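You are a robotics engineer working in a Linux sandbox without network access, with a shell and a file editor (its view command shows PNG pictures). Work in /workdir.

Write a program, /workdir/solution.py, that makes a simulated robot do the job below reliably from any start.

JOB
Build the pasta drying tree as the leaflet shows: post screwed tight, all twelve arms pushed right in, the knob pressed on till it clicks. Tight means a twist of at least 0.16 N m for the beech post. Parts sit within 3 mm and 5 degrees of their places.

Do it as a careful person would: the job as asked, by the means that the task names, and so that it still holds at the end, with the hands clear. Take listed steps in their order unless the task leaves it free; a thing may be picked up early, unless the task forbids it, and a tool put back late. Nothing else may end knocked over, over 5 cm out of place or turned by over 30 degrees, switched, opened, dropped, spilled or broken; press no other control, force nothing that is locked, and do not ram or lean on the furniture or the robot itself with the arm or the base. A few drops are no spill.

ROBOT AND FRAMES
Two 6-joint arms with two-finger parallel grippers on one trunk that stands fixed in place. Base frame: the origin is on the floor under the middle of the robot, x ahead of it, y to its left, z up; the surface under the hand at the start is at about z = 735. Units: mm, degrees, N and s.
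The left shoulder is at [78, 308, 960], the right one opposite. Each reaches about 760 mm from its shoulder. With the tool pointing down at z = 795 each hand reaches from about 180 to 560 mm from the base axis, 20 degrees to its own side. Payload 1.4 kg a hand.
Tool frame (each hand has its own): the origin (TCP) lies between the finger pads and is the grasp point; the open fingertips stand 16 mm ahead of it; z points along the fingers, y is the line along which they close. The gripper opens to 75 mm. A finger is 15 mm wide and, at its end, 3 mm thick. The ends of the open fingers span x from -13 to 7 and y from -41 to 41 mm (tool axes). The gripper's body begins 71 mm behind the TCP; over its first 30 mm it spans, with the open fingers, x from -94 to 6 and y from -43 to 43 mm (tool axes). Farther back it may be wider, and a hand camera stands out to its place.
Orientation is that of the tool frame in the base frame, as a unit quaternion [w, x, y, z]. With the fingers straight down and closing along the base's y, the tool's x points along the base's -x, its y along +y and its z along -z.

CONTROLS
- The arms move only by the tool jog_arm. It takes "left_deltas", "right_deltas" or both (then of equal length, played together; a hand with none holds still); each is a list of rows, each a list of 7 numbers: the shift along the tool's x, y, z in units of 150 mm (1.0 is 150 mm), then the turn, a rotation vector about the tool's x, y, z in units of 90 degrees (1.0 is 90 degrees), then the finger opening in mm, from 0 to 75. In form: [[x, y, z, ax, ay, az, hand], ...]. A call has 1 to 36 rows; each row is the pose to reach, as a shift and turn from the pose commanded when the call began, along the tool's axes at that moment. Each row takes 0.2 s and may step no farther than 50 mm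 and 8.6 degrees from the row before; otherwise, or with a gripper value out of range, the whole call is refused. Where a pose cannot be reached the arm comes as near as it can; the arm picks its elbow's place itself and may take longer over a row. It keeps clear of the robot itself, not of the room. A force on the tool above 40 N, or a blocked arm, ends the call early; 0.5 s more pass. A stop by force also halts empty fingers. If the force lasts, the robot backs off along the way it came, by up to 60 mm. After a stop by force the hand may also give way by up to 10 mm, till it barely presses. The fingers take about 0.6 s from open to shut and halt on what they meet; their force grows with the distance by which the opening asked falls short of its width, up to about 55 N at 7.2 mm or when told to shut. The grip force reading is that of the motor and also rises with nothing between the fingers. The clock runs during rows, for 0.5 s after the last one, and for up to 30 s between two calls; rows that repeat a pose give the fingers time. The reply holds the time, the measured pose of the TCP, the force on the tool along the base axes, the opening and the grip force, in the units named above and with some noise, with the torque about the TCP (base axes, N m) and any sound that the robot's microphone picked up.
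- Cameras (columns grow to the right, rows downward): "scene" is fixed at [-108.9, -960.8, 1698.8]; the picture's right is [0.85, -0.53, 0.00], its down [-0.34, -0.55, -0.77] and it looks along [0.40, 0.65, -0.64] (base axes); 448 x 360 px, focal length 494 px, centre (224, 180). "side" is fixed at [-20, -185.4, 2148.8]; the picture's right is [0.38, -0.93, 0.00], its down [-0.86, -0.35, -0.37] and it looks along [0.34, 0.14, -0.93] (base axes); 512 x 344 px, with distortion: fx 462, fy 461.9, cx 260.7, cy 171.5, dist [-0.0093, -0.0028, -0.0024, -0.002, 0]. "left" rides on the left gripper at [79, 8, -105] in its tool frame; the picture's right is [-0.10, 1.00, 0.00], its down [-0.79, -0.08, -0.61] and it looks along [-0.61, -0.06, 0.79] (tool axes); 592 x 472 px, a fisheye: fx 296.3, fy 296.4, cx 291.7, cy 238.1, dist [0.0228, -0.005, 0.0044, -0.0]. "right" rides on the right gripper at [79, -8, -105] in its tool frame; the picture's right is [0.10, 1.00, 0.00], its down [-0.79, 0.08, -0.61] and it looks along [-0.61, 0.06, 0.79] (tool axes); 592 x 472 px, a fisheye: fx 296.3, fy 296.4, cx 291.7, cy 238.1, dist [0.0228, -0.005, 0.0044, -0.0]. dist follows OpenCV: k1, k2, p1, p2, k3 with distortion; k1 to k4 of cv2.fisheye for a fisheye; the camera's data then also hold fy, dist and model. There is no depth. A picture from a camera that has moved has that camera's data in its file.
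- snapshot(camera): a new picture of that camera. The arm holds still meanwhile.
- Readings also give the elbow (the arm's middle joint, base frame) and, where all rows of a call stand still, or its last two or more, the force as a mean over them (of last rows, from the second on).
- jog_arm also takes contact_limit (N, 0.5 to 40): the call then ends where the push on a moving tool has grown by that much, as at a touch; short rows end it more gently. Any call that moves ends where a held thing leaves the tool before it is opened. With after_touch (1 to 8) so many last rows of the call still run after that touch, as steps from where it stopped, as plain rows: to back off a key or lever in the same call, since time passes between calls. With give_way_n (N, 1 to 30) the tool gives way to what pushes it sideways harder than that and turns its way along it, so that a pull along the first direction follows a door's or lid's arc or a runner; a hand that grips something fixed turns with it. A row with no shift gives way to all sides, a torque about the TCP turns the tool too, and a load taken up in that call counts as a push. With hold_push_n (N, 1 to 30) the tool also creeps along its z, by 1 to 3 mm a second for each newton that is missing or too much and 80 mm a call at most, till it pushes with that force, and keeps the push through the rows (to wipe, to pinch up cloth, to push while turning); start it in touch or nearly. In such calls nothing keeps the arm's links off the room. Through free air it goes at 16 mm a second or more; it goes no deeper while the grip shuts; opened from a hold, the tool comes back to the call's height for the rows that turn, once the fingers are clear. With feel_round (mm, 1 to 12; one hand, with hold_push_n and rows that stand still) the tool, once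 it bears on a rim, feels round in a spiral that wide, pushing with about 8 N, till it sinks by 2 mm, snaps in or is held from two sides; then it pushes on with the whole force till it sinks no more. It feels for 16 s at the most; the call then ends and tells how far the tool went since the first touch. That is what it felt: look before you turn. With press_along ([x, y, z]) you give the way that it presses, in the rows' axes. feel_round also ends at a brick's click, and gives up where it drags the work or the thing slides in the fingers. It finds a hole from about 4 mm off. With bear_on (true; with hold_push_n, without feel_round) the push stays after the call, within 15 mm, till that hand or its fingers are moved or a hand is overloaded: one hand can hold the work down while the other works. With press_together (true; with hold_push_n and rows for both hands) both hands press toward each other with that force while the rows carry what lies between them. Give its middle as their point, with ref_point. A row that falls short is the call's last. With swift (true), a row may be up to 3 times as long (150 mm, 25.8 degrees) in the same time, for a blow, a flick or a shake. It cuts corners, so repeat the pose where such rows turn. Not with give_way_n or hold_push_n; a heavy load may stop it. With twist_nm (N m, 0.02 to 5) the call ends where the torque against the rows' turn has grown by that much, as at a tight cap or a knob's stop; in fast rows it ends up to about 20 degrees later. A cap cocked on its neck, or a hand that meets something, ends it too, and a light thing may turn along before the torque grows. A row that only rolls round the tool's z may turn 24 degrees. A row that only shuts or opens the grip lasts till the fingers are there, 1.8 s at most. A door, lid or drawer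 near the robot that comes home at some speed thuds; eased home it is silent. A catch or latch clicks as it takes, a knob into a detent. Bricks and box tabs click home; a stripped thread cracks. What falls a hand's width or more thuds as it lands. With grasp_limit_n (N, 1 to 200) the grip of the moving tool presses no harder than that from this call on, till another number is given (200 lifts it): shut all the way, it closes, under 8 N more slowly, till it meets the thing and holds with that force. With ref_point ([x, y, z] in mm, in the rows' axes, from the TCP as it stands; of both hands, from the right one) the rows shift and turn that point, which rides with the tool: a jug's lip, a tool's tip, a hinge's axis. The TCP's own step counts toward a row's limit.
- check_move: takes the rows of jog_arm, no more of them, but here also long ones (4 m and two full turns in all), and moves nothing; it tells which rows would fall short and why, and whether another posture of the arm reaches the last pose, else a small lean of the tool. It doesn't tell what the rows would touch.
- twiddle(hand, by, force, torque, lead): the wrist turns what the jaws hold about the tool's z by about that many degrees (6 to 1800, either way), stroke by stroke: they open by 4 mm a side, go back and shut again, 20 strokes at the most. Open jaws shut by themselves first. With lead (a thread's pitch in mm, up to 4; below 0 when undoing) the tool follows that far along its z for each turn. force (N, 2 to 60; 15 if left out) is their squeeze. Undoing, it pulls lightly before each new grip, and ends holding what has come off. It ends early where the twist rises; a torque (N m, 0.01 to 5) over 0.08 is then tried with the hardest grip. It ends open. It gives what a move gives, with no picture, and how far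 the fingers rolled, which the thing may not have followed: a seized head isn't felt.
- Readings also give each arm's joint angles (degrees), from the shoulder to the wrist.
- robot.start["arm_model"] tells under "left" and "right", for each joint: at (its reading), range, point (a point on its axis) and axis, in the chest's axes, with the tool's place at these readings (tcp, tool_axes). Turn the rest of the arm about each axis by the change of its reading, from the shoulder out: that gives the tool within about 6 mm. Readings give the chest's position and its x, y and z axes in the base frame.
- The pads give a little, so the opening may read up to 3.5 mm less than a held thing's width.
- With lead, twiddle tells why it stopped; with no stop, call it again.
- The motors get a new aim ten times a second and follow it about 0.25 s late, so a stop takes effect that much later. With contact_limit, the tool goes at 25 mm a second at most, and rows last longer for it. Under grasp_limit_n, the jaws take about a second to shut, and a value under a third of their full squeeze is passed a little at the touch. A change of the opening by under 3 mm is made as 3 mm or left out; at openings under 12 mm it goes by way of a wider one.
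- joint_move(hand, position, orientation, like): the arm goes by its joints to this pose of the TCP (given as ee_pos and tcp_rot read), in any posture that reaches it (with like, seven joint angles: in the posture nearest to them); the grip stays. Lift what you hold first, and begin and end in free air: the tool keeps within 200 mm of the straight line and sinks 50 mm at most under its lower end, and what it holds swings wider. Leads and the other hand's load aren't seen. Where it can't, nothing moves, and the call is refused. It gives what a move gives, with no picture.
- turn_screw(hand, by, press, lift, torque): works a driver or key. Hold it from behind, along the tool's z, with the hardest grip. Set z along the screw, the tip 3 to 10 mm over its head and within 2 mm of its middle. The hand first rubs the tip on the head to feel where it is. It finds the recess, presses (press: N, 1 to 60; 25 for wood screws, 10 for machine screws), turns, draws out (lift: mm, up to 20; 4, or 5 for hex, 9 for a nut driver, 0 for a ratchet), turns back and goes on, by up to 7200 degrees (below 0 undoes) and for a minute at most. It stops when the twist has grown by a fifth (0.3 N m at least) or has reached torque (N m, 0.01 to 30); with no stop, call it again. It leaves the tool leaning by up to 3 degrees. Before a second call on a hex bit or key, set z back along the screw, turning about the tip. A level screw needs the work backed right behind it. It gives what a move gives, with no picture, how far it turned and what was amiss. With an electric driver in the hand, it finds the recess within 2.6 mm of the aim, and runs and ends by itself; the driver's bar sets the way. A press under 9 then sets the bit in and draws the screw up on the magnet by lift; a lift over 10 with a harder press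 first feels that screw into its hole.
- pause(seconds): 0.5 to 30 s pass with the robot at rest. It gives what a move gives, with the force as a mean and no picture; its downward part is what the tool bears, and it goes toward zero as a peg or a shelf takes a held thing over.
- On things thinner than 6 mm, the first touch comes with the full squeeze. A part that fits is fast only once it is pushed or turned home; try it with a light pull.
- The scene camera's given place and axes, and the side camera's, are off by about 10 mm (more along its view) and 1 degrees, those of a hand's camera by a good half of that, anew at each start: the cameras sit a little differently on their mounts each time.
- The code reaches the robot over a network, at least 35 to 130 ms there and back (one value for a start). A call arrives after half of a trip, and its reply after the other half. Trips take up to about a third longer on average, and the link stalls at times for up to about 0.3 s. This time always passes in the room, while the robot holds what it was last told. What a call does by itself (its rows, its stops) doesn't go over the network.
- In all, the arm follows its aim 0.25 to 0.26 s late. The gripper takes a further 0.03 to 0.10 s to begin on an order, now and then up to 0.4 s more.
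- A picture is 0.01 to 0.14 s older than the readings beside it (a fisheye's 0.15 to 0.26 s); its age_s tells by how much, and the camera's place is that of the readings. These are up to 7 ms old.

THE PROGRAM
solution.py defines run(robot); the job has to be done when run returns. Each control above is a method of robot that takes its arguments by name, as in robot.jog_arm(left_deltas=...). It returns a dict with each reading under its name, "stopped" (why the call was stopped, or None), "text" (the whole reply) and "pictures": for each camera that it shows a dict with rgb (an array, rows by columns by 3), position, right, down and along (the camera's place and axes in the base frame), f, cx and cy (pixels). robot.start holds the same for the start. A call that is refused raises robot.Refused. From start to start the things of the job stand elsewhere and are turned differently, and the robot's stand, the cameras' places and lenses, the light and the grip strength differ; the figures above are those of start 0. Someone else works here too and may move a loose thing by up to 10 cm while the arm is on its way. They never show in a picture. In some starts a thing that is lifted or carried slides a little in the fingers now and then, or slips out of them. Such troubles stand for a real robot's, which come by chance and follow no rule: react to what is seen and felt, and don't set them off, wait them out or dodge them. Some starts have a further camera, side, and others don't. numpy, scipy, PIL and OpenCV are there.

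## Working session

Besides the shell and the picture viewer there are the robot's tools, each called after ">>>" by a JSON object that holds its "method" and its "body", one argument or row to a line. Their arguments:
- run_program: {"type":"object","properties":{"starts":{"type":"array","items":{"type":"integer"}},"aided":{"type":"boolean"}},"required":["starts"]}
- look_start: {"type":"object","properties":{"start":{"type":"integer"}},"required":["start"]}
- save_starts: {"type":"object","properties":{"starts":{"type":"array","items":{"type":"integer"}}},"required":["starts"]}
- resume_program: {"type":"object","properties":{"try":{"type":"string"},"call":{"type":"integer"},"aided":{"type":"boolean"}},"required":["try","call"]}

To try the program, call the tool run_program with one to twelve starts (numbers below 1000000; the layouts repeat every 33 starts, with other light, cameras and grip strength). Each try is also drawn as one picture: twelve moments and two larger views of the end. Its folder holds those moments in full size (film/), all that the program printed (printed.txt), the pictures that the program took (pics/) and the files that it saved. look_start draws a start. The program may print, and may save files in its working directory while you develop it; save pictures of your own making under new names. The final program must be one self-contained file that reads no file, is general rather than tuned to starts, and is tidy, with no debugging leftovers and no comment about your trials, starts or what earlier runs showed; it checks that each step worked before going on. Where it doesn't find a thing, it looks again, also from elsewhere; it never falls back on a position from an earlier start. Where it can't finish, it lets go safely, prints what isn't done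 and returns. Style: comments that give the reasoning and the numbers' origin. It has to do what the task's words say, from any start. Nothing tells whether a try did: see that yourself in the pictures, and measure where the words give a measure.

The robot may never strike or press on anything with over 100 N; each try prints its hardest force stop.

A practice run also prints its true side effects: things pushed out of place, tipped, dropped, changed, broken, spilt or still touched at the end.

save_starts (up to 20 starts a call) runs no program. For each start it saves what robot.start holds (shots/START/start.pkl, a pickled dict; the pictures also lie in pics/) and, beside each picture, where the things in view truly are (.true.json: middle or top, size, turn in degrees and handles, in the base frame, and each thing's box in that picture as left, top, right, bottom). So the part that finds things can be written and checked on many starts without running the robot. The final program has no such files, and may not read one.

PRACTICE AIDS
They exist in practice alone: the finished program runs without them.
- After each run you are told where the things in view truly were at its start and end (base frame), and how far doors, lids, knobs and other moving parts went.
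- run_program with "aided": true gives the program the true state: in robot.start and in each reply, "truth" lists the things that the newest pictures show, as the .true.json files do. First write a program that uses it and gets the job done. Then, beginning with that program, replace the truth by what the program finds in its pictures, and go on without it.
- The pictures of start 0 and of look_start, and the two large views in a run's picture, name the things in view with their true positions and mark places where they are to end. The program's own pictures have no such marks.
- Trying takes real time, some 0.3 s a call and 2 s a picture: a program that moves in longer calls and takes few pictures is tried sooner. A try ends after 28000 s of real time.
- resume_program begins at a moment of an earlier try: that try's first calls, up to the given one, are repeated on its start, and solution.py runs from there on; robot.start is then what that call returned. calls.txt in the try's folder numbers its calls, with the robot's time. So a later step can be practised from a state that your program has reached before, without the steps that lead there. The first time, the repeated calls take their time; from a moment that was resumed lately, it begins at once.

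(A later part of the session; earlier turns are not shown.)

```bash
cd /workdir; cat > t_est.py <<'EOF'
"""t_est.py variant.. : estimate minus truth of the dowels' tips in the mouth frame, at the look from 12 mm"""
from replay import *
import re,pickle
from multiprocessing import Pool
g=load(None,[]); g['DBG']['file']=None; g['checkpoint']=lambda *a:None; G=type('G',(),g)
np.set_printoptions(precision=1,suppress=True,floatmode='fixed',sign=' ')
def true_tip(job,arm,th):
    d=job.held(arm)[0]; W=d.world(); mid=g['carry'](W,75*G.Z)
    t=min((t for t in th if t['name']=='dowel arm'),key=lambda t:g['norm'](t['centre']-mid)); p=[t for t in th if t['name']=='beech post']
    if g['norm'](t['centre']-mid)>12 or not p: return None
    p=p[0]; ax=g['heading'](t['yaw']); ax*=np.sign(ax@W[:3,2])
    r=np.radians(t['tilt']); h=t['foot_top_z'][1]-t['foot_top_z'][0]-12*(abs(np.cos(r))+abs(np.sin(r)))
    s=np.sign(W[2,2])*max(h,0)/150 if h>2.5 else np.clip(W[2,2],-max(h,.6)/150,max(h,.6)/150)
    ax=g['unit'](ax+s*G.Z); c=np.array(t['centre']); c[2]=(c[2]+np.mean(t['foot_top_z'])*2)/3
    M=job.mouth(arm); az=g['azimuth'](M[:3,2]); az=az+g['wrap'](p['yaw']-az,30)
    T=g['along'](g['heading'](az),np.r_[p['centre'][:2],759+G.HOLE_Z[job.level]]+22*g['heading'](az),-G.Z)
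    return g['carry'](g['inv'](T),c-75*ax), g['carry'](g['inv'](T),c), T
def one(f):
    d=os.path.dirname(f); n=int(f.split('ck_')[1].split('_')[0]); out=[]
    r=Fake(d,n,g); g['DBG']['robot']=r; job=g['restore'](open(f,'rb').read()); last={}
    class R:
        def __getattr__(s,k):
            def call(**kw):
                x=getattr(r,k)(**kw)
                if k=='snapshot': last[kw['camera']]=x['truth']['things'] if isinstance(x['truth'],dict) else x['truth']
                return x
            return call
    job.robot=R()
    if any(job.held(a) for a in job.arms): return out
    try: job.fetch_dowels(); job.line_up(job.arms)
    except (Done,Exception) as e: return out
    for a in job.arms:
        t=true_tip(job,a,last[a.name])
        if t is None: continue
        W=job.held(a)[0].world(); M=job.mouth(a); T=t[2]; M=g['along'](M[:3,2],g['place'](M),-G.Z)
        out.append((d[-11:],job.level,a.name,g['carry'](g['inv'](M),g['place'](W))-t[0],g['carry'](g['inv'](M),g['carry'](W,75*G.Z))-t[1],g['place'](M)-g['place'](T)))
    return out
if __name__=='__main__':
    F=sorted(f for f in glob.glob('/workdir/runs/01[6-9]_start*/ck_*fit_level*')+glob.glob('/workdir/runs/02*_start*/ck_*fit_level*') if os.path.exists(os.path.dirname(f)+'/pics') and re.search(os.environ.get('RUNS','.'),f))
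    for v in sys.argv[1:]:
        if v!='-': exec(open(v).read() if v.endswith('.py') else v,g)
        with Pool(2) as p: R=sum(p.map(one,F),[])
        pickle.dump(R,open('/tmp/est.pkl','wb')); print('==',v)
        for a in('left','right'):
            E=np.array([r[3:] for r in R if r[2]==a]); print(a,len(E),'tip',np.median(E[:,0],0),E[:,0].std(0),'mid',np.median(E[:,1],0),E[:,1].std(0),'hole z',np.median(E[:,2,2]).round(2),E[:,2,2].std().round(2))
EOF
time python3 t_est.py - ; python3 - <<'EOF'
import pickle,numpy as np
np.set_printoptions(precision=1,suppress=True,floatmode='fixed',sign=' ')
R=pickle.load(open('/tmp/est.pkl','rb'))
for d in sorted({r[0] for r in R}):
    for a in('left','right'):
        E=np.array([r[3] for r in R if r[0]==d and r[2]==a]); print(d,a[0],len(E),E.mean(0),E.std(0))
EOF
```

```text
== -
left 58 tip [-0.1  0.0  1.4] [ 0.4  0.6  0.7] mid [-0.3  0.3  1.4] [ 0.4  0.8  0.7] hole z -0.25 0.53
right 58 tip [-0.6 -0.1  1.8] [ 0.6  0.8  1.1] mid [-0.8 -0.7  1.8] [ 0.6  1.2  1.1] hole z -0.22 0.52
/016_start2 l 3 [ 0.0  0.5  1.4] [ 0.2  0.7  0.2]
/016_start2 r 3 [-0.4  0.5  1.6] [ 0.5  0.6  1.2]
/016_start3 l 6 [-0.1  0.3  1.6] [ 0.4  1.0  0.4]
/016_start3 r 6 [-0.4 -0.1  2.5] [ 0.2  0.6  0.9]
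/016_start4 l 3 [-0.0 -0.2  0.6] [ 0.2  0.3  0.4]
/016_start4 r 3 [-0.4  0.5  2.2] [ 0.3  0.5  0.4]
/016_start9 l 6 [ 0.2  0.2  1.6] [ 0.2  0.4  0.4]
/016_start9 r 6 [-0.2 -0.4  1.6] [ 0.4  1.1  0.6]
/017_start2 l 4 [-0.0 -0.8  2.4] [ 0.2  0.5  0.9]
/017_start2 r 4 [-1.1 -0.3  2.8] [ 0.5  0.2  1.6]
/017_start4 l 6 [-0.0 -0.2  1.4] [ 0.2  0.3  1.0]
/017_start4 r 6 [-0.6  0.3  1.9] [ 0.6  0.6  0.4]
/017_start7 l 6 [-0.4  0.4  1.0] [ 0.2  0.4  0.6]
/017_start7 r 6 [-0.9 -0.9  2.2] [ 0.2  0.6  0.4]
016_start11 l 6 [-0.3  0.0  1.6] [ 0.2  0.4  0.4]
016_start11 r 6 [-0.5 -0.2  0.3] [ 0.4  0.4  0.5]
016_start12 l 6 [-0.2  0.3  1.8] [ 0.4  0.4  0.5]
016_start12 r 6 [-1.0  0.0  0.9] [ 0.4  0.8  0.6]
017_start13 l 4 [ 0.3 -0.1  1.6] [ 0.2  0.6  0.3]
017_start13 r 4 [ 0.0 -0.1  1.8] [ 0.3  0.6  0.6]
017_start19 l 6 [-0.2 -0.2  1.2] [ 0.1  0.5  0.6]
017_start19 r 6 [-0.7 -0.4  3.0] [ 0.7  0.7  0.8]
017_start26 l 2 [-1.5 -0.1  1.2] [ 0.3  0.5  0.0]
017_start26 r 2 [-0.2 -1.5  0.6] [ 1.5  0.1  0.4]
real	0m36.933s
user	0m57.869s
sys	0m5.550s
```

```bash
cd /workdir; cat > t_stick.py <<'EOF'
from replay import *
import re,pickle
g=load(None,[]); g['DBG']['file']=None; g['DBG']['robot']=None
np.set_printoptions(precision=2,suppress=True,floatmode='fixed',sign=' ',linewidth=200)
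S=[]
for d in sorted(glob.glob('runs/017_start*')):
    L={l['n']:l for l in map(json.loads,open(d+'/calls.jsonl'))}
    for f in sorted(glob.glob(d+'/ck_*lined*'),key=lambda f:int(f.split('ck_')[1].split('_')[0])):
        n=int(f.split('ck_')[1].split('_')[0]); job=g['restore'](open(f,'rb').read())
        arms=[a for a in job.arms if not job.held(a)[0].fast]; k=n+1+(len(arms)==1)
        seq={a:[(a.told.copy(),a.read.copy(),job.tip(a,job.held(a)[0]))] for a in arms}
        for j in range(k,k+5):
            job.note(L[j]['r'])
            for a in arms:
                x=np.array(L[j]['kw'][a.name+'_deltas'][-1]); a.told=g['joints_for'](a.side,g['chain'](a.side,a.told)[0]@g['frame'](g['rot'](x[3:6]*90),x[:3]*150))
                seq[a].append((a.told.copy(),a.read.copy(),job.tip(a,job.held(a)[0])))
        for a in arms:
            J=a.influence(a.q,g['place'](job.held(a)[0].world()))[:3,:6]; J=job.mouth(a)[:3,:3].T@J
            S.append((d,n,a.name,job.level,np.array([s[0] for s in seq[a]]),np.array([s[1] for s in seq[a]]),np.array([s[2] for s in seq[a]]),J))
pickle.dump(S,open('/tmp/stick.pkl','wb'))
for s in (S[3],S[40],S[77]):
    print(s[:4]); print('J',s[7].round(1).tolist())
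    for i in range(1,6): print('dtold',s[4][i]-s[4][i-1],'dq',s[5][i]-s[5][i-1],'lag',s[4][i]-s[5][i],s[6][i])
im=np.full((600,1500,3),255,np.uint8)
for j in range(6):
    c=np.array([250+500*(j%3),150+300*(j//3)]); cv2.line(im,(c[0]-240,c[1]),(c[0]+240,c[1]),(0,0,0)); cv2.line(im,(c[0],c[1]-140),(c[0],c[1]+140),(0,0,0))
    for s in S:
        lag=s[4]-s[5]
        for i in range(1,6): cv2.circle(im,tuple((c+[200*(s[5][i,j]-s[5][i-1,j]),-200*(lag[i,j]-lag[1:,j].mean())]).astype(int)),1,(200,0,0),-1)
cv2.imwrite('v/stick.png',im)
EOF
python3 t_stick.py
```

```text
('runs/017_start13', 203, 'left', 1)
J [[-0.8, 7.4, 6.9, 3.0, 1.4, 0.0], [7.3, 1.5, 3.8, 2.4, -3.5, -0.8], [-3.0, 1.1, 5.0, 3.5, 1.4, 0.0]]
dtold [ 0.20  0.78 -0.68 -0.18  0.69  0.57] dq [ 0.36  1.00 -0.70 -0.81  0.78  0.67] lag [-0.14 -0.01 -0.10  0.11  0.20  0.09] [-0.63 -0.44  6.65]
dtold [ 0.09  0.26 -0.43  0.57  0.04  0.19] dq [ 0.11  0.23 -0.34  0.32  0.12  0.29] lag [-0.16  0.01 -0.20  0.36  0.12 -0.01] [-0.25 -0.51  6.09]
dtold [ 0.18  0.38 -0.46  0.24  0.03  0.08] dq [ 0.22  0.23 -0.13 -0.02  0.11  0.17] lag [-0.20  0.17 -0.53  0.62  0.04 -0.10] [ 0.49  0.37  5.19]
dtold [ 0.11  0.43 -0.61  0.22 -0.00  0.04] dq [ 0.17  0.63 -1.04  0.53  0.07  0.04] lag [-0.26 -0.03 -0.10  0.32 -0.03 -0.11] [-0.57 -0.42  1.94]
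dtold [ 0.08  0.07  0.15 -0.30  0.01  0.12] dq [ 0.04  0.19 -0.15  0.07 -0.04 -0.13] lag [-0.22 -0.15  0.20 -0.06  0.02  0.14] [-0.02 -0.18  1.51]
('runs/017_start13', 721, 'left', 3)
J [[-2.5, 7.0, 6.9, 3.3, 1.8, -0.0], [6.8, 2.8, 5.2, 3.1, -3.5, -0.7], [-3.3, 0.4, 4.4, 3.2, 1.6, -0.0]]
dtold [ 0.34  0.72 -0.89  0.17  0.65  0.70] dq [ 0.28  1.03 -0.77 -0.32  0.45  0.71] lag [-0.10  0.09 -0.38  0.16  0.20  0.26] [ 0.94  0.20  8.01]
dtold [ 0.33  0.24 -0.52  0.35  0.39  0.19] dq [ 0.31  0.37 -0.89  0.23  0.31  0.38] lag [-0.09 -0.04 -0.01  0.27  0.27  0.07] [-2.19 -1.92  4.48]
dtold [ 0.23  0.28  0.05  0.04  0.22 -0.03] dq [-0.06  0.13  0.06  0.19 -0.07 -0.06] lag [ 0.20  0.10 -0.03  0.11  0.56  0.10] [-0.27 -0.63  5.35]
dtold [ 0.39  0.45 -0.25 -0.22  0.34  0.09] dq [ 0.56  0.44 -0.16 -0.14  0.69  0.17] lag [ 0.03  0.11 -0.12  0.03  0.22  0.01] [ 1.16  0.57  3.81]
dtold [ 0.04  0.31 -0.34 -0.17 -0.18  0.09] dq [ 0.20  0.52 -0.46  0.06 -0.07 -0.05] lag [-0.13 -0.11  0.00 -0.20  0.11  0.15] [ 1.26  1.14  1.48]
('runs/017_start19', 251, 'right', 3)
J [[-1.4, 7.2, 4.3, 0.6, 2.8, -0.0], [-3.8, -3.3, -6.8, -4.4, 0.8, 0.7], [-7.7, 0.1, 0.8, 0.7, 3.0, 0.0]]
dtold [ 0.32  0.11  0.11 -0.83  0.39  0.96] dq [ 0.26  0.19 -0.34 -0.76  0.13  1.12] lag [ 0.19 -0.27  0.23 -0.51  0.66  0.39] [-2.19  2.70  8.47]
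dtold [ 0.44 -0.00  0.41 -0.28  0.42  0.22] dq [ 0.53 -0.14  0.76 -0.72  0.73  0.58] lag [ 0.10 -0.13 -0.12 -0.07  0.35  0.03] [ 1.27  0.01  6.71]
dtold [ 0.21  0.13 -0.38  0.27 -0.18 -0.04] dq [ 0.19  0.01 -0.04 -0.03  0.09  0.11] lag [ 0.12 -0.01 -0.46  0.23  0.08 -0.12] [ 1.11 -0.18  5.51]
dtold [ 0.24  0.16 -0.37  0.18 -0.17  0.07] dq [ 0.39  0.00 -0.36 -0.04  0.05  0.02] lag [-0.03  0.15 -0.47  0.45 -0.14 -0.07] [-0.86  1.00  2.34]
dtold [ 0.07  0.19 -0.03  0.10 -0.13  0.29] dq [-0.03  0.31 -0.60  0.62 -0.10  0.00] lag [ 0.07  0.03  0.10 -0.07 -0.17  0.22] [-1.16  1.49  2.16]
```

View /workdir/v/stick.png

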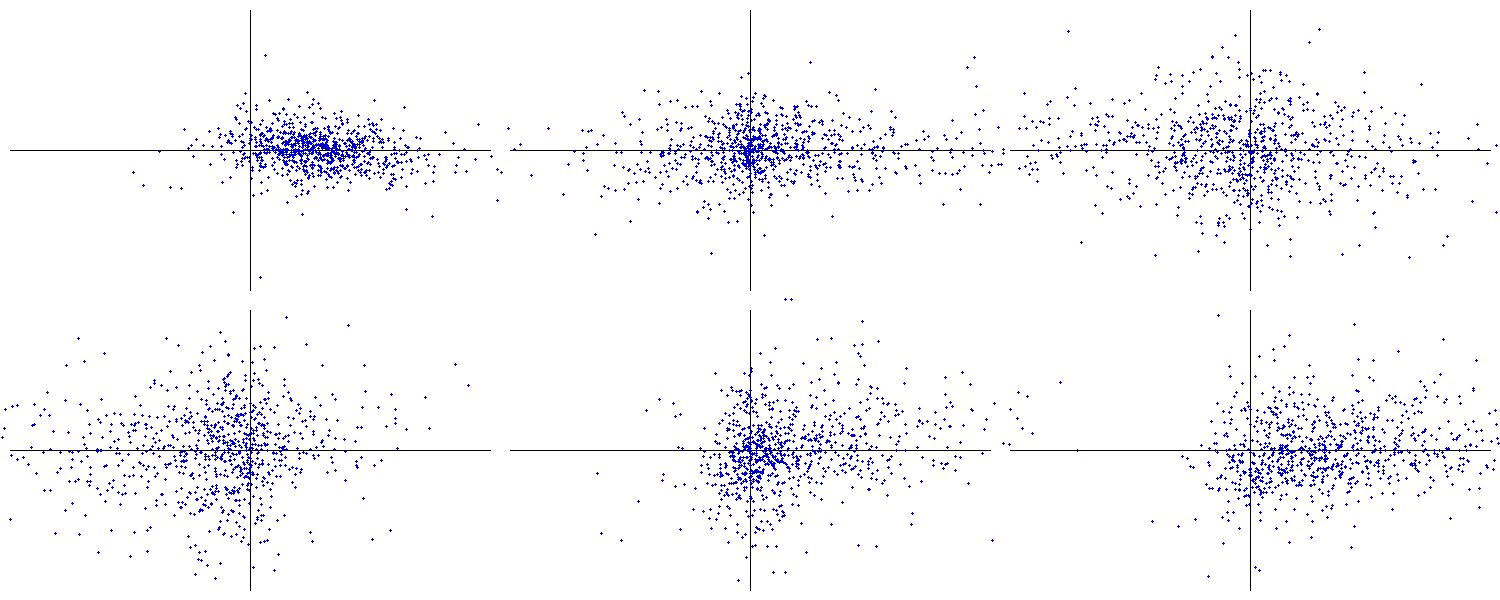

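```bash
cd /workdir; python3 - <<'EOF'
import pickle,numpy as np,json
np.set_printoptions(precision=2,suppress=True,floatmode='fixed',sign=' ',linewidth=200)
S=[s for s in pickle.load(open('/tmp/stick.pkl','rb')) if 'start26' not in s[0]]
T=np.array([s[6] for s in S]); lagtip=np.array([(s[4]-s[5])@s[7].T for s in S])
E=T-T[:,2:].mean(1,keepdims=True)*[1,1,0]
print('mean lag at tip',lagtip.mean(0).tolist().__len__(),lagtip.mean(0).round(1).tolist())
D=np.diff(lagtip[:,1:],axis=1)
print('std dlag',D.std((0,1)))
for k in (1,2,3): print(k,'std of lag difference',(lagtip[:,1+k:]-lagtip[:,1:-k]).std((0,1)))
print('std of lag over cases',lagtip[:,1:].std((0,1)),'within',(lagtip[:,1:]-lagtip[:,1:].mean(1,keepdims=True)).std((0,1))*np.sqrt(5/4))
for a in('left','right'): print(a,np.array([l for l,s in zip(lagtip,S) if s[2]==a]).mean(0).round(1).tolist())
L={l['n']:l for l in map(json.loads,open('runs/017_start13/calls.jsonl'))}
for n in range(276,283): print(n,L[n]['r']['right_ee_pos'],L[n]['r']['right_tcp_rot'],L[n]['r']['right_joint angles'])
EOF
```

```text
mean lag at tip 6 [[-0.3, -0.0, -0.1], [0.0, -0.1, 0.0], [0.2, -0.1, 0.1], [0.1, 0.0, -0.1], [0.1, 0.1, -0.2], [-0.0, -0.0, -0.4]]
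std dlag [ 0.65  0.78  0.65]
1 std of lag difference [ 0.65  0.78  0.65]
2 std of lag difference [ 0.93  1.12  0.82]
3 std of lag difference [ 1.07  1.23  0.97]
std of lag over cases [ 0.86  1.45  0.77] within [ 0.63  0.75  0.60]
left [[0.3, -2.2, -1.0], [-0.1, -2.0, -0.3], [0.2, -1.7, 0.0], [0.2, -1.4, -0.2], [0.1, -1.1, -0.1], [-0.1, -1.2, -0.2]]
right [[-0.6, 1.2, 0.3], [0.1, 1.1, 0.2], [0.1, 0.9, 0.1], [0.1, 0.8, -0.1], [0.1, 0.7, -0.2], [-0.0, 0.7, -0.5]]
276 [419.9, -192.3, 905.8] [-0.223, 0.804, -0.532, -0.144] [9.5, 16.9, 0.0, 102.9, 54.3, 59.7, -102.0]
277 [418.8, -190.3, 906.4] [-0.223, 0.8, -0.538, -0.143] [10.0, 16.4, 0.0, 103.3, 53.7, 60.0, -100.5]
278 [418.5, -188.2, 907.3] [-0.22, 0.801, -0.54, -0.137] [10.7, 16.0, 0.0, 103.6, 53.1, 60.7, -99.4]
279 [418.2, -187.0, 907.3] [-0.22, 0.801, -0.539, -0.138] [10.8, 16.1, 0.0, 103.6, 53.1, 60.7, -99.4]
280 [417.3, -185.0, 906.6] [-0.219, 0.803, -0.536, -0.139] [11.2, 16.1, 0.0, 103.6, 53.1, 60.7, -99.5]
281 [416.4, -183.7, 906.6] [-0.219, 0.801, -0.539, -0.141] [11.4, 16.1, 0.0, 103.7, 53.0, 60.6, -98.9]
282 [416.7, -181.7, 904.8] [-0.213, 0.802, -0.543, -0.128] [12.5, 15.5, 0.0, 104.7, 51.4, 62.3, -97.4]
```

```bash
cd /workdir; cat > t_noise.py <<'EOF'
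from replay import *
g=load(None,[]); np.set_printoptions(precision=3,suppress=True,linewidth=200)
for d in ('runs/017_start13','runs/017_start19'):
    L=[json.loads(l) for l in open(d+'/calls.jsonl')]
    for h,side in (('left',1),('right',-1)):
        E=[];Q=[]
        for l in L:
            r=l['r']
            if l['name']=='jog_arm' and h+'_joint angles' in r:
                j=np.array(r[h+'_joint angles']); w=r[h+'_tcp_rot']; T=g['frame'](g['Rotation'].from_quat(w[1:]+w[:1]).as_matrix(),r[h+'_ee_pos'])
                q=g['joints_for'](side,T); Q.append(np.r_[q,j])
        Q=np.array(Q); print(Q[5].round(1))
        J=Q[:,[6,7,9,10,11,12]]; A=np.array([np.polyfit(J[:,i],Q[:,i],1) for i in range(6)]); print(A.T)
        J=J*np.sign(A[:,0])+np.round(A[:,1]/90)*90
        E=np.array([g['gap'](g['chain'](side,a)[0],g['chain'](side,b[:6])[0]) for a,b in zip(J,Q)])
        print(h,'mean',E.mean(0),'std',E.std(0),'std of diff/1.41',np.diff(E,axis=0).std(0)/1.41,'joint',(Q[:,:6]-J).std(0))
L=[json.loads(l) for l in open('runs/017_start13/calls.jsonl')]
print(L[261]['r'].keys()); print(L[261]['r']['pictures']); print(L[282]['r']['text'][:900])
EOF
python3 t_noise.py
```

```text
[-34.8   0.1  90.   84.8  89.8  -0.3 -34.8   0.1   0.   90.   84.8  89.9  -0.3]
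[[ 1.     1.     1.     1.     1.     1.   ]
 [ 0.004  0.004  0.011  0.001 -0.001 -0.002]]
left mean [ 0.017 -0.012  0.004 -0.003  0.003 -0.001] std [0.227 0.228 0.265 0.06  0.057 0.06 ] std of diff/1.41 [0.178 0.189 0.227 0.049 0.049 0.048] joint [0.045 0.048 0.065 0.093 0.069 0.064]
[ 6.7 60.2 69.6 82.  72.4 29.1  6.7 60.2  0.  69.6 82.1 72.3 29.1]
[[ 1.     1.     1.     1.     1.     1.   ]
 [ 0.001  0.002 -0.009  0.     0.01  -0.   ]]
right mean [ 0.004  0.001  0.008  0.001 -0.001 -0.   ] std [0.217 0.212 0.241 0.054 0.066 0.061] std of diff/1.41 [0.207 0.197 0.226 0.049 0.062 0.054] joint [0.041 0.056 0.075 0.088 0.058 0.07 ]
[-35.    0.4  89.4  85.1  89.6  -0.5 -34.9   0.4   0.   89.5  85.   89.6  -0.5]
[[ 1.     1.     1.     1.     1.     1.   ]
 [-0.004 -0.002  0.007  0.022  0.005 -0.004]]
left mean [ 0.004  0.02   0.026  0.001 -0.001  0.002] std [0.213 0.215 0.26  0.055 0.063 0.062] std of diff/1.41 [0.198 0.197 0.248 0.053 0.055 0.057] joint [0.05  0.055 0.065 0.107 0.07  0.077]
[ 40.8  20.8 139.7 -24.  105.6  16.8  40.8  20.8   0.  139.8 -24.  105.6  16.8]
[[ 1.     1.     1.     1.     1.     1.   ]
 [-0.002  0.007  0.02   0.008 -0.004  0.001]]
right mean [ 0.006  0.025  0.022  0.006  0.001 -0.005] std [0.23  0.232 0.29  0.056 0.062 0.063] std of diff/1.41 [0.21  0.217 0.239 0.049 0.059 0.059] joint [0.037 0.056 0.082 0.1   0.059 0.072]
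dict_keys(['stopped', 'text', 'taken', 'truth', 'pictures'])
{'right': {'position': [455.8, -309.2, 952.7], 'right': [-0.8864, -0.3872, -0.2537], 'down': [-0.3568, 0.2223, 0.9073], 'along': [-0.2949, 0.8948, -0.3352], 'f': 296.3, 'cx': 291.7, 'cy': 238.1, 'fy': 296.4, 'dist': [0.0228, -0.005, 0.0044, -0.0], 'model': 'fisheye', 'age_s': 0.212}}
time_s: 486.9
left_ee_pos: [337.2, 30.7, 925.1]
left_tcp_rot: [0.325, 0.594, 0.732, -0.069]
left_force: [-1.9, 3.4, 0.6]
left_wrist_torque: [-0.05, -0.07, 0.01]
left_gripper_width: 10.8
left_grasp_force: 50.3
left_joint angles: [46.2, 1.7, 0.0, 122.2, 17.3, 87.0, -30.8]
left_elbow: [79.3, 280.1, 1224.0]
right_ee_pos: [416.7, -181.7, 904.8]
right_tcp_rot: [-0.213, 0.802, -0.543, -0.128]
right_force: [3.4, -5.0, 3.1]
right_wrist_torque: [0.22, 0.11, 0.14]
right_gripper_width: 10.8
right_grasp_force: 50.0
right_joint angles: [12.5, 15.5, 0.0, 104.7, 51.4, 62.3, -97.4]
right_elbow: [149.1, -280.0, 1214.0]
right joints allow a turn about the tool's z of: [220.0, -20.0]
chest position: [-0.1, 0.1, 960.1]
chest axes: [[1.0, 0.0, 0.0], [0.0, 1.0, 0.0], [0.0, 0.0, 1.0]]
```

```bash
cd /workdir; W=230 ./lg.sh 017_start2 460 476 'fingers|see . (tree|knob)' | cut -c1-230 | tail -32; grep -A8 MISHAP runs/017_start2/dbg.txt | sed -n '20,32p'; python3 - <<'EOF'
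import json
prev=None
for l in open('/workdir/runs/017_start2/calls.jsonl'):
    d=json.loads(l)
    th=d['r'].get('truth')
    if th and d['name']=='snapshot':
        th=th['things'] if isinstance(th,dict) else th
        s=sorted((t['centre'][1],t['centre'][0],t['centre'][2],t['yaw']) for t in th if t['name']=='dowel arm' and t['centre'][1]<-250 and t['centre'][2]<775)
        if s and len(s)>=2 and (prev is None or any(min(abs(a[0]-b[0]) for b in prev)>3 for a in s)): print(d['n'],s); prev=s
EOF
```

```text
[465] play r rows=2 t=691.7 at [409.2 -167.8 938.4] lag [1. 1.6 0.6 0.1 -0.3 -0.1] F [-0.1 -1.4 -0.4] w 10.5 
[465] tip right [-0.59 1.21 1.57]
[466] play r rows=5 t=693.3 at [406.9 -158.6 938.4] lag [0.2 1.4 0.5 -0. -0.4 -0.1] F [2.8 0.4 0.8] w 10.5 
[466] tip right [-0.66 1.92 -7.9]
[467] play r rows=4 t=694.7 at [404.3 -151.2 938.6] lag [0.2 1.6 0.3 -0. -0.4 -0.1] F [3.1 -0.2 -0.2] w 10.5 
[467] tip right [-0.94 1.97 -15.77]
[468] play l rows=5 t=696.3 at [331.9 59.5 941.2] lag [12.1 -36.1 19.3 -9.3 -3.3 -3.1] F [-4.9 10.4 -3.9] w 10.5 
[468] play r rows=5 t=696.3 at [401.9 -148.2 938.5] lag [-11.6 27.3 3.8 7.1 2.4 3.8] F [2.5 -11.8 0.] w 10.5 
[468] tip left [-3.52 -0.67 -19.74]
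[468] tip right [-1.72 0.62 -19.36]
[469] play l rows=3 t=697.4 at [330.8 61.3 938.9] lag [3.7 -8.4 3. -2.1 -0.6 -0.6] F [0.9 -1.1 1.7] w 10.5 
[469] play r rows=3 t=697.4 at [402.7 -149.6 938.5] lag [-2.9 6.4 -0.3 1.7 0.6 1.] F [-1.2 -2.9 -2.] w 10.5 
[470] play l rows=16 t=701.2 at [393.5 64.2 939.2] lag [0.8 -10.9 3.3 -2.8 -0.2 -2.1] F [-0.5 1.5 0.4] w 10.5 
[470] play r rows=16 t=701.2 at [342.3 -150.3 939.8] lag [5.1 11.4 4. 3.1 -1.1 0.6] F [-0.8 -4.5 -1.3] w 10.5 
[471] play l rows=5 t=702.8 at [392.4 62.6 938.6] lag [-6.7 -27.2 11.4 -6.9 0.7 -4.4] F [2.8 12.2 -0.5] w 10.5 
[471] play r rows=5 t=702.8 at [342.3 -148.6 940.1] lag [13.6 34. 14.5 8.1 -3.4 4.3] F [-1.3 -10.2 -2.2] w 10.5 
[471] tip left [-2.36 0.6 -21.68]
[471] tip right [-2.7 2.61 -19.59]
[472] play l rows=3 t=704.0 at [392. 64.8 937.9] lag [-0. -5.5 2.1 -1.3 0.2 -0.8] F [0.8 1. -1.6] w 10.5 
[472] play r rows=3 t=704.0 at [341.9 -150.7 938.8] lag [2.5 8.5 1.8 1.9 -0.3 1.3] F [1.6 -1.6 1.3] w 10.5 
[473] play l rows=9 t=706.6 at [380.3 96.7 985.9] lag [0.1 1.1 0.7 0.1 -0. -0.2] F [-0.2 -0.4 -1.7] w 28.6 
[473] play r rows=9 t=706.6 at [317.2 -166.7 989.5] lag [-0.6 -0.7 1.1 -0.1 0.3 -0.] F [-0.4 -0.4 -0.6] w 28.6 
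[474] TRUTH marbl[372,-45,752,98,0] dowel[390,33,928,-103,23] dowel[423,16,904,-129,23] dowel[448,-20,880,-162,2] dowel[451,-60,856,169,2] dowel[294,-31,856,-9,2] dowel[298,-72,880,21,22] dowel[318,-103,904,47,67] dowel[353,-122,9
[474] see l dowel n=61 share=0.93 m=2 res=0.14 [0.09 0.74 0.01 -2.31 0.51 -1.04 0.06] off [-1.4 1.4 -0.9]
[474] left in [0.9401709401709402, 0.9315589353612167] [-0.03 0.06 -17.29]
[475] see r dowel n=61 share=0.88 m=5 res=0.17 [0.58 -2.44 0.43 1.65 -0.39 -2.29 0.09] off [-1.4 0.2 0.8]
[475] left in [0.9605662285136501, 0.8835341365461847] [0.07 0.84 -15.91]
[475] level done [371.02 -43.5 758.21] 17.73
[475] CHECKPOINT fit_level4
[475] plan dowel -inf None
[475] MISHAP owels
[476] play l rows=13 t=710.3 at [259.7 432.8 1036.7] lag [-1.2 1.1 1.2 0.1 0.3 0.4] F [0.5 0.9 -0.1] w 28.6 
--
[475] MISHAP owels
    self.relay(arm, own)
    ~~~~~~~~~~^^^^^^^^^^
  File "solution.py", line 1963, in relay
    self.lay_down(dowel, rod_grasps([0], np.arange(30, 125, 15), (-15, 0, 15), [11], (0, 180)),
    ~~~~~~~~~~~~~^^^^^^^^^^^^^^^^^^^^^^^^^^^^^^^^^^^^^^^^^^^^^^^^^^^^^^^^^^^^^^^^^^^^^^^^^^^^^^
                  DOWEL_GRASPS[1:2], [arm])
                  ^^^^^^^^^^^^^^^^^^^^^^^^^
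  File "solution.py", line 1414, in lay_down
--
[489] MISHAP owels
    self.relay(arm, own)
2 [(-484.0, 436.0, 757.0, 14.0), (-447.0, 427.0, 757.0, 14.0), (-410.0, 418.0, 757.0, 14.0), (-373.0, 409.0, 757.0, 14.0), (-336.0, 399.0, 757.0, 14.0), (-299.0, 390.0, 757.0, 14.0)]
150 [(-446.0, 435.0, 757.0, 13.0), (-408.0, 429.0, 757.0, 13.0), (-389.0, 424.0, 757.0, 13.0), (-373.0, 415.0, 757.0, 13.0), (-338.0, 402.0, 757.0, 13.0)]
```

View /workdir/runs/017_start2/film.png

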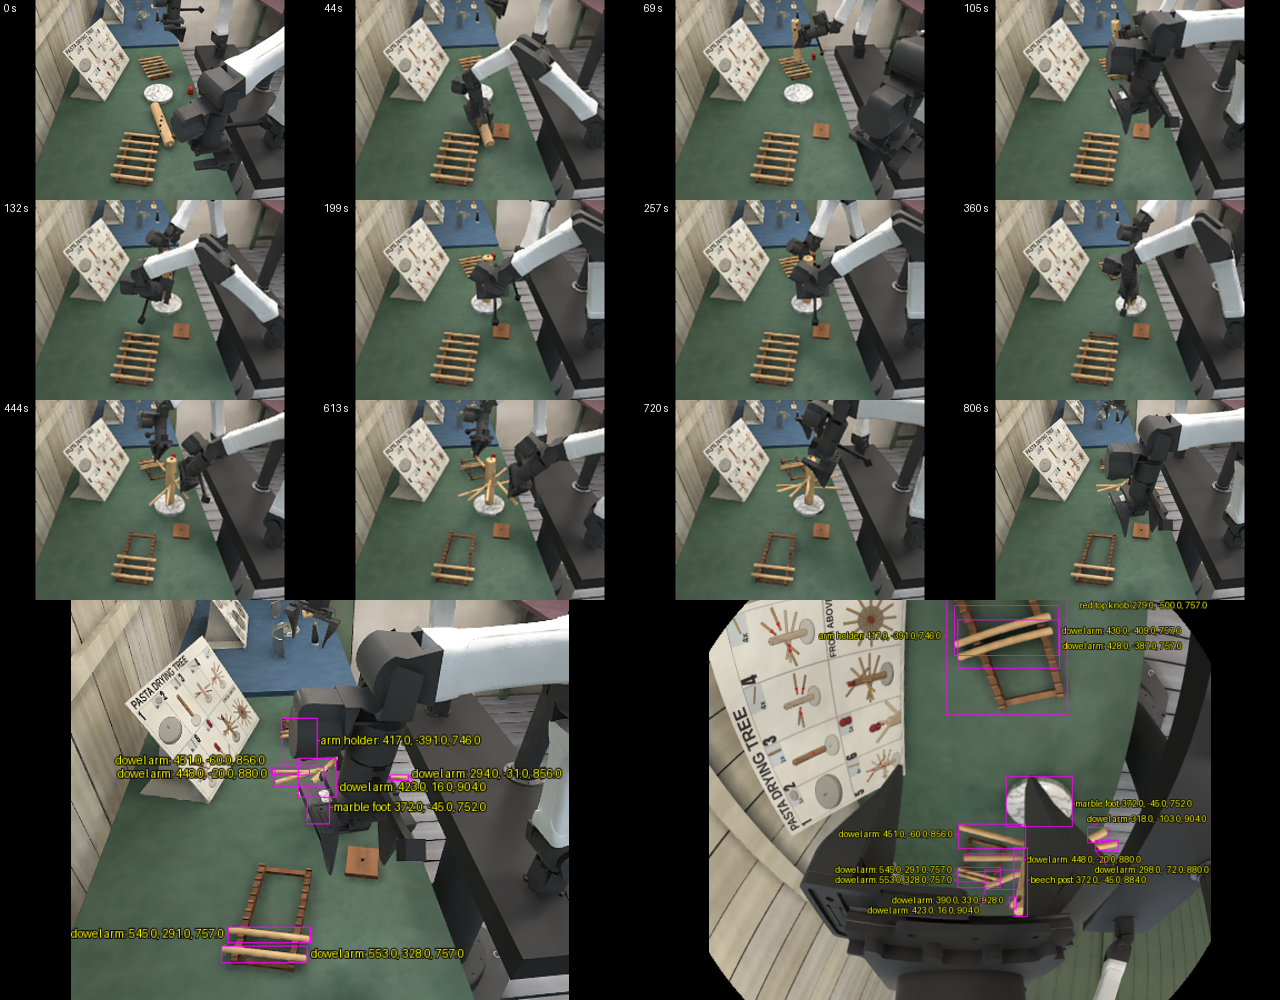

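```bash
cd /workdir; python3 - <<'EOF'
import json
for l in open('/workdir/runs/017_start2/calls.jsonl'):
    d=json.loads(l)
    th=d['r'].get('truth')
    if th and d['name']=='snapshot' and d['n']<156:
        th=th['things'] if isinstance(th,dict) else th
        s=sorted((int(t['centre'][1]),int(t['centre'][0])) for t in th if t['name']=='dowel arm' and t['centre'][1]<-250 and t['centre'][2]<775)
        if s and s!=globals().get('p'): print(d['n'],d['kw'],s)
        if s: p=s
EOF
W=200 ./lg.sh 017_start2 38 49 'TRUTH|fingers' | cut -c1-200; W=200 ./lg.sh 017_start2 140 151 'TRUTH|fingers|see l' | cut -c1-200
```

```text
2 {'camera': 'left'} [(-484, 436), (-447, 427), (-410, 418), (-373, 409), (-336, 399), (-299, 390)]
150 {'camera': 'left'} [(-446, 435), (-408, 429), (-389, 424), (-373, 415), (-338, 402)]
[38] see r post n=134 share=0.93 m=5 res=0.23 [-1.18 -1.71 0.74 0.24 -0.06 0.04 -0.08] off [-1.8 -1.6 0.3]
[38] see r foot n=88 share=1.00 m=1 res=0.14 [-0.58 -0.46 -0.14 0.05 0.03 -0.07 0.02] off [-0.9 -0.6 0.4]
[38] see r dowel n=62 share=0.85 m=14 res=0.21 [-1.16 0.44 0.26 -0.07 -0.48 0.24 -0.33] off [0.4 0.9 1.]
[38] see r dowel n=59 share=0.93 m=29 res=0.24 [0.48 0.14 1.21 0.07 -0.01 -0.06 -0.62] off [2. -0. 1.2]
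[38] see r dowel n=56 share=0.93 m=22 res=0.28 [-0.18 -0.02 1.01 0.04 -0.01 -0.04 -0.56] off [1.1 -0.2 0.9]
[38] see r dowel n=51 share=0.86 m=22 res=0.27 [-0.81 0.21 0.68 -0.01 -0.15 0.02 -0.53] off [1. -0.1 0.6]
[38] see r dowel n=44 share=0.86 m=19 res=0.27 [0.14 -0.29 1.22 0.06 0.08 -0.07 -0.51] off [2. -0.4 0.7]
[39] play r rows=7 t=62.9 at [264.6 -118.3 761.] lag [1.8 -1.3 -0.7 0.1 -0.1 0.2] F [-0.2 0.1 1.3] w 61.9 
[40] play r rows=2 t=64.1 at [264.9 -118.8 760.7] lag [1.5 -0.8 -0.5 0.1 -0.1 0.2] F [-1.7 -0.7 3.1] w 43.5 {'grasp_limit_n': 200} 
[41] play r rows=5 t=65.7 at [266.9 -116.6 806.2] lag [-0.6 -2.6 3.4 -0.6 0.3 -0.] F [-0.1 0.2 -3.9] w 43.5 
[42] see r post n=90 share=0.59 m=7 res=0.25 [-0.65 0.39 -0.58 0.35 -0.12 -0.33 0.21] held off [-0.5 0.2 -0.4]
[42] see r post n=90 share=0.59 m=7 res=0.27 [-0.65 0.36 -0.66 0.44 -0.13 -0.32 0.2] held off [-0.5 0.2 -0.3]
[42] see r post n=89 share=0.57 m=6 res=0.26 [-0.63 0.33 -0.76 0.55 -0.14 -0.31 0.2] held off [-0.5 0.2 -0.1]
[43] play r rows=14 t=69.2 at [392. -398.3 890.5] lag [4. -0.3 11.6 -0.3 -2.9 0.1] F [2.2 -0.8 -4.2] w 43.5 
[44] play l rows=13 t=72.5 at [398.3 -132.3 836.5] lag [-1.2 -0.6 -1.1 0. -0.2 0.1] F [-4.5 4.6 -0.6] w 26.5 
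[45] see l foot n=80 share=0.99 m=4 res=0.19 [3.03 1.58 -0.37 0.01 -0.1 0.16 -0.04] off [2.7 1. -0.]
[45] see l dowel n=63 share=0.87 m=18 res=0.25 [-0.59 0.2 0.48 0.03 -0.31 0.17 -0.46] off [0.8 0.4 0.6]
[45] see l dowel n=59 share=0.88 m=22 res=0.31 [-0.06 0.02 0.2 0. -0.07 -0. -0.57] off [1.4 -0.3 0.3]
[45] see l dowel n=56 share=0.94 m=23 res=0.26 [0.01 -0.24 0.34 0.01 -0. -0.06 -0.57] off [1. -0.7 0.5]
[45] see l dowel n=50 share=0.92 m=21 res=0.32 [-0.44 -0.2 -0.02 -0.02 -0.09 -0. -0.55] off [1.1 -0.7 0.2]
[45] see l dowel n=49 share=0.89 m=26 res=0.33 [0.2 -0.4 0.29 0.01 -0.02 -0.06 -0.61] off [2. -0.7 0.4]
[45] see l dowel n=25 share=0.96 m=4 res=0.12 [0.46 0.65 -0.45 0.03 -0.03 0.04 0.2] off [-0.3 0.3 -0.4]
[45] see l dowel n=34 share=0.85 m=3 res=0.09 [-0.28 0.28 -0.25 0.03 -0.1 -0.05 0.2] off [-0.5 -0.2 -0.2]
[45] see l dowel n=44 share=0.64 m=1 res=0.07 [0.12 0.02 0.17 0.01 -0.06 -0.02 0.08] off [0.7 -0.4 -0.1]
[45] see l dowel n=52 share=0.98 m=2 res=0.10 [-0.01 -0.04 0.29 0.01 -0.06 -0.03 0.15] off [0.5 -0.5 -0.1]
[46] play l rows=6 t=74.4 at [414.1 -137.2 779.6] lag [-0.8 0.8 -2.2 0.3 -0.2 -0.1] F [-5.6 4. 1.1] w 26.5 
[47] play l rows=2 t=76.0 at [414. -136. 778.8] lag [-0.7 -0.5 -1.4 -0.1 -0.2 -0.1] F [-0.7 -1.8 1.6] w 7.8 {'grasp_limit_n': 200} 
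[48] play l rows=23 t=81.2 at [365.4 -28.5 775.4] lag [0.5 0.3 0.2 -0. 0. 0.] F [-0.5 -0.8 1.] w 0.0 stopped in row 23 (left hand): the held thing left the tool; the commanded pose is now the measured
[48] MISHAP self.mount_post()
[49] play l rows=8 t=83.6 at [351.6 -27.2 832.8] lag [1.2 -0.9 1.3 0.1 -0.2 0.2] F [0.2 0.3 -2.1] w 18.0 
[140] holes 2.0 [2.]
[140] hole slide 0.0
[140] see r tree n=118 share=0.75 m=13 res=0.27 [0.07 0.51 0.39 0.47 0. 0.14 0.21] off [0.3 -2.4 -0.2]
[140] review [('tree', ([0.86, 0.75]))]
[140] facing 14.34 -0.66
[141] play r rows=11 t=306.7 at [356.8 -103.7 862.8] lag [0.6 0. 1.5 0.5 -0.2 -0.2] F [0.5 0.2 -1.5] w 71.7 
[142] play l rows=12 t=309.7 at [259.2 433. 1037.6] lag [-0.7 0.1 0.5 0.1 0.2 0.4] F [0.2 -0.4 -0.6] w 74.8 
[142] play r rows=12 t=309.7 at [253.3 -445.1 1040.7] lag [-1.7 1.7 2.7 -0.4 0.3 -0.6] F [-0.2 -1.6 -1.] w 71.7 
[142] CHECKPOINT fit_level0
[143] play l rows=10 t=312.3 at [449.7 159. 814.9] lag [-0.2 0.8 -2.1 0.1 -0.2 0.2] F [0.5 -0.2 1.3] w 30.3 
[143] play r rows=10 t=312.3 at [326.1 -313.2 813.2] lag [0.4 -1. -0.1 -0.1 -0.6 0.4] F [0. 0. 1.3] w 29.9 
[145] see r dowel n=71 share=1.00 m=3 res=0.12 [-0.97 0.93 0.12 0.02 0.12 0.12 0.17] off [-0.9 1. 0.]
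[145] see r dowel n=65 share=0.78 m=5 res=0.08 [-0.19 -0.38 1.57 -0.12 -0.23 0.14 0.16] off [-1.2 -0.4 1.2]
[145] see r dowel n=64 share=0.88 m=2 res=0.10 [-0.18 0.2 0.11 -0.03 0.13 -0.05 0.16] off [-2.2 0.4 0.5]
[145] see r dowel n=67 share=0.93 m=1 res=0.13 [-0.2 -0.01 -0.3 0.04 -0.14 0. 0.11] off [-1.7 0.4 0.2]
[145] see r dowel n=68 share=0.97 m=3 res=0.10 [-0.48 0.13 -0.42 0.04 -0.21 0.12 0.14] off [-1.6 0.5 0.1]
[145] see r dowel n=52 share=1.00 m=3 res=0.11 [-0.24 0.5 0.03 -0.02 0.09 -0.15 0.14] off [-0.8 0.6 0.2]
[145] see r tree n=158 share=0.80 m=27 res=0.29 [-1.46 3.46 1.49 0.17 -0.2 -0.19 0.05] off [-1.3 1.2 0.8]
[146] play l rows=8 t=314.9 at [479.7 151.4 762.6] lag [1.2 0.8 -0.4 0.2 -0.3 -0.2] F [-2.3 -0.2 0.8] w 30.3 
[146] play r rows=8 t=314.9 at [358.2 -307.9 764.9] lag [-0.4 0.3 -2.3 -0.3 0.4 -0.3] F [-1.7 0.9 1.3] w 29.9 
[147] play r rows=2 t=315.9 at [356.6 -307.8 761.] lag [0.7 0.3 -0.8 -0.2 0.3 -0.4] F [0.9 0. 1.7] w 29.9 
[148] play l rows=2 t=317.1 at [480.1 151.4 762.4] lag [0.8 0.9 -0.3 0.2 -0.1 -0.2] F [0.5 -0.6 1.3] w 10.5 {'grasp_limit_n': 200} 
[148] play r rows=2 t=317.1 at [360.6 -306.8 762.9] lag [-3.2 -0.6 -2.6 -0.5 1. 0.3] F [-0.7 -0.1 2.] w 10.5 {'grasp_limit_n': 200} 
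[149] play l rows=6 t=318.9 at [480.3 150.9 805.6] lag [0.6 1.3 1.5 0.3 0. -0.] F [-0.3 0.4 -1.3] w 10.5 
[149] play r rows=6 t=318.9 at [357.5 -306.5 804.8] lag [0. -1. 0.6 -0.4 0.4 0.2] F [-0.2 -1.4 -2.5] w 10.5 
[151] see r dowel n=48 share=0.82 m=18 res=0.19 [1.91 0.51 3.48 -0.12 0.55 0.24 0.02] held off [-2.3 -0.5 0.8]
[151] see r dowel n=48 share=0.83 m=3 res=0.18 [1.83 0.55 3.49 -0.12 0.55 0.27 0.03] held off [-2.3 -0.5 0.8]
[151] see r dowel n=48 share=0.83 m=1 res=0.18 [1.69 0.43 3.55 -0.13 0.57 0.25 0.02] held off [-2.5 -0.6 0.9]
```

```bash
cd /workdir; cat > pic.py <<'EOF'
"""pic.py run n.. : montage of the pictures taken at these calls"""
import sys,json,glob,subprocess
d='/workdir/runs/'+sys.argv[1]; L={l['n']:l for l in map(json.loads,open(d+'/calls.jsonl'))}; P={}
for f in sorted(glob.glob(d+'/pics/*t.json')): P.setdefault(tuple(json.load(open(f))['position']),[]).append(f[:-5]+'.png')
F=[P[tuple(list(L[int(n)]['r']['pictures'].values())[0]['position'])][0] for n in sys.argv[2:] if n.isdigit()]
subprocess.run(['python3','/workdir/mont.py','/workdir/v/m.png',str(min(len(F),2 if len(F)<=4 else 3)),'1' if len(F)!=1 else '2',*[a for a in sys.argv[2:] if '=' in a],*F])
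EOF
python3 pic.py 017_start2 145 151; grep -E "^(14[3-9]|15[01])\b" runs/017_start2/calls.txt | cut -c1-200; python3 - <<'EOF'
import json
for l in open('/workdir/runs/017_start2/calls.jsonl'):
    d=json.loads(l)
    if 143<=d['n']<=149 and d['name']=='jog_arm': print(d['n'],{k:v for k,v in d['r'].items() if k in('heard','right_force','right_wrist_torque','right_grasp_force','sound')})
EOF
```

```text
143 312.3 s jog_arm
144 312.4 s snapshot
145 312.6 s snapshot
146 314.9 s jog_arm
147 315.9 s jog_arm
148 317.1 s jog_arm
149 318.9 s jog_arm
150 319.0 s snapshot
151 319.1 s snapshot
143 {'right_force': [0.0, 0.0, 1.3], 'right_wrist_torque': [0.01, 0.03, -0.05], 'right_grasp_force': 0.1}
146 {'right_force': [-1.7, 0.9, 1.3], 'right_wrist_torque': [0.02, -0.02, 0.01], 'right_grasp_force': 0.0}
147 {'right_force': [0.9, 0.0, 1.7], 'right_wrist_torque': [-0.02, 0.01, 0.02], 'right_grasp_force': 0.1}
148 {'right_force': [-0.7, -0.1, 2.0], 'right_wrist_torque': [0.02, -0.04, 0.07], 'right_grasp_force': 58.2}
149 {'right_force': [-0.2, -1.4, -2.5], 'right_wrist_torque': [0.05, -0.04, -0.04], 'right_grasp_force': 58.3}
```

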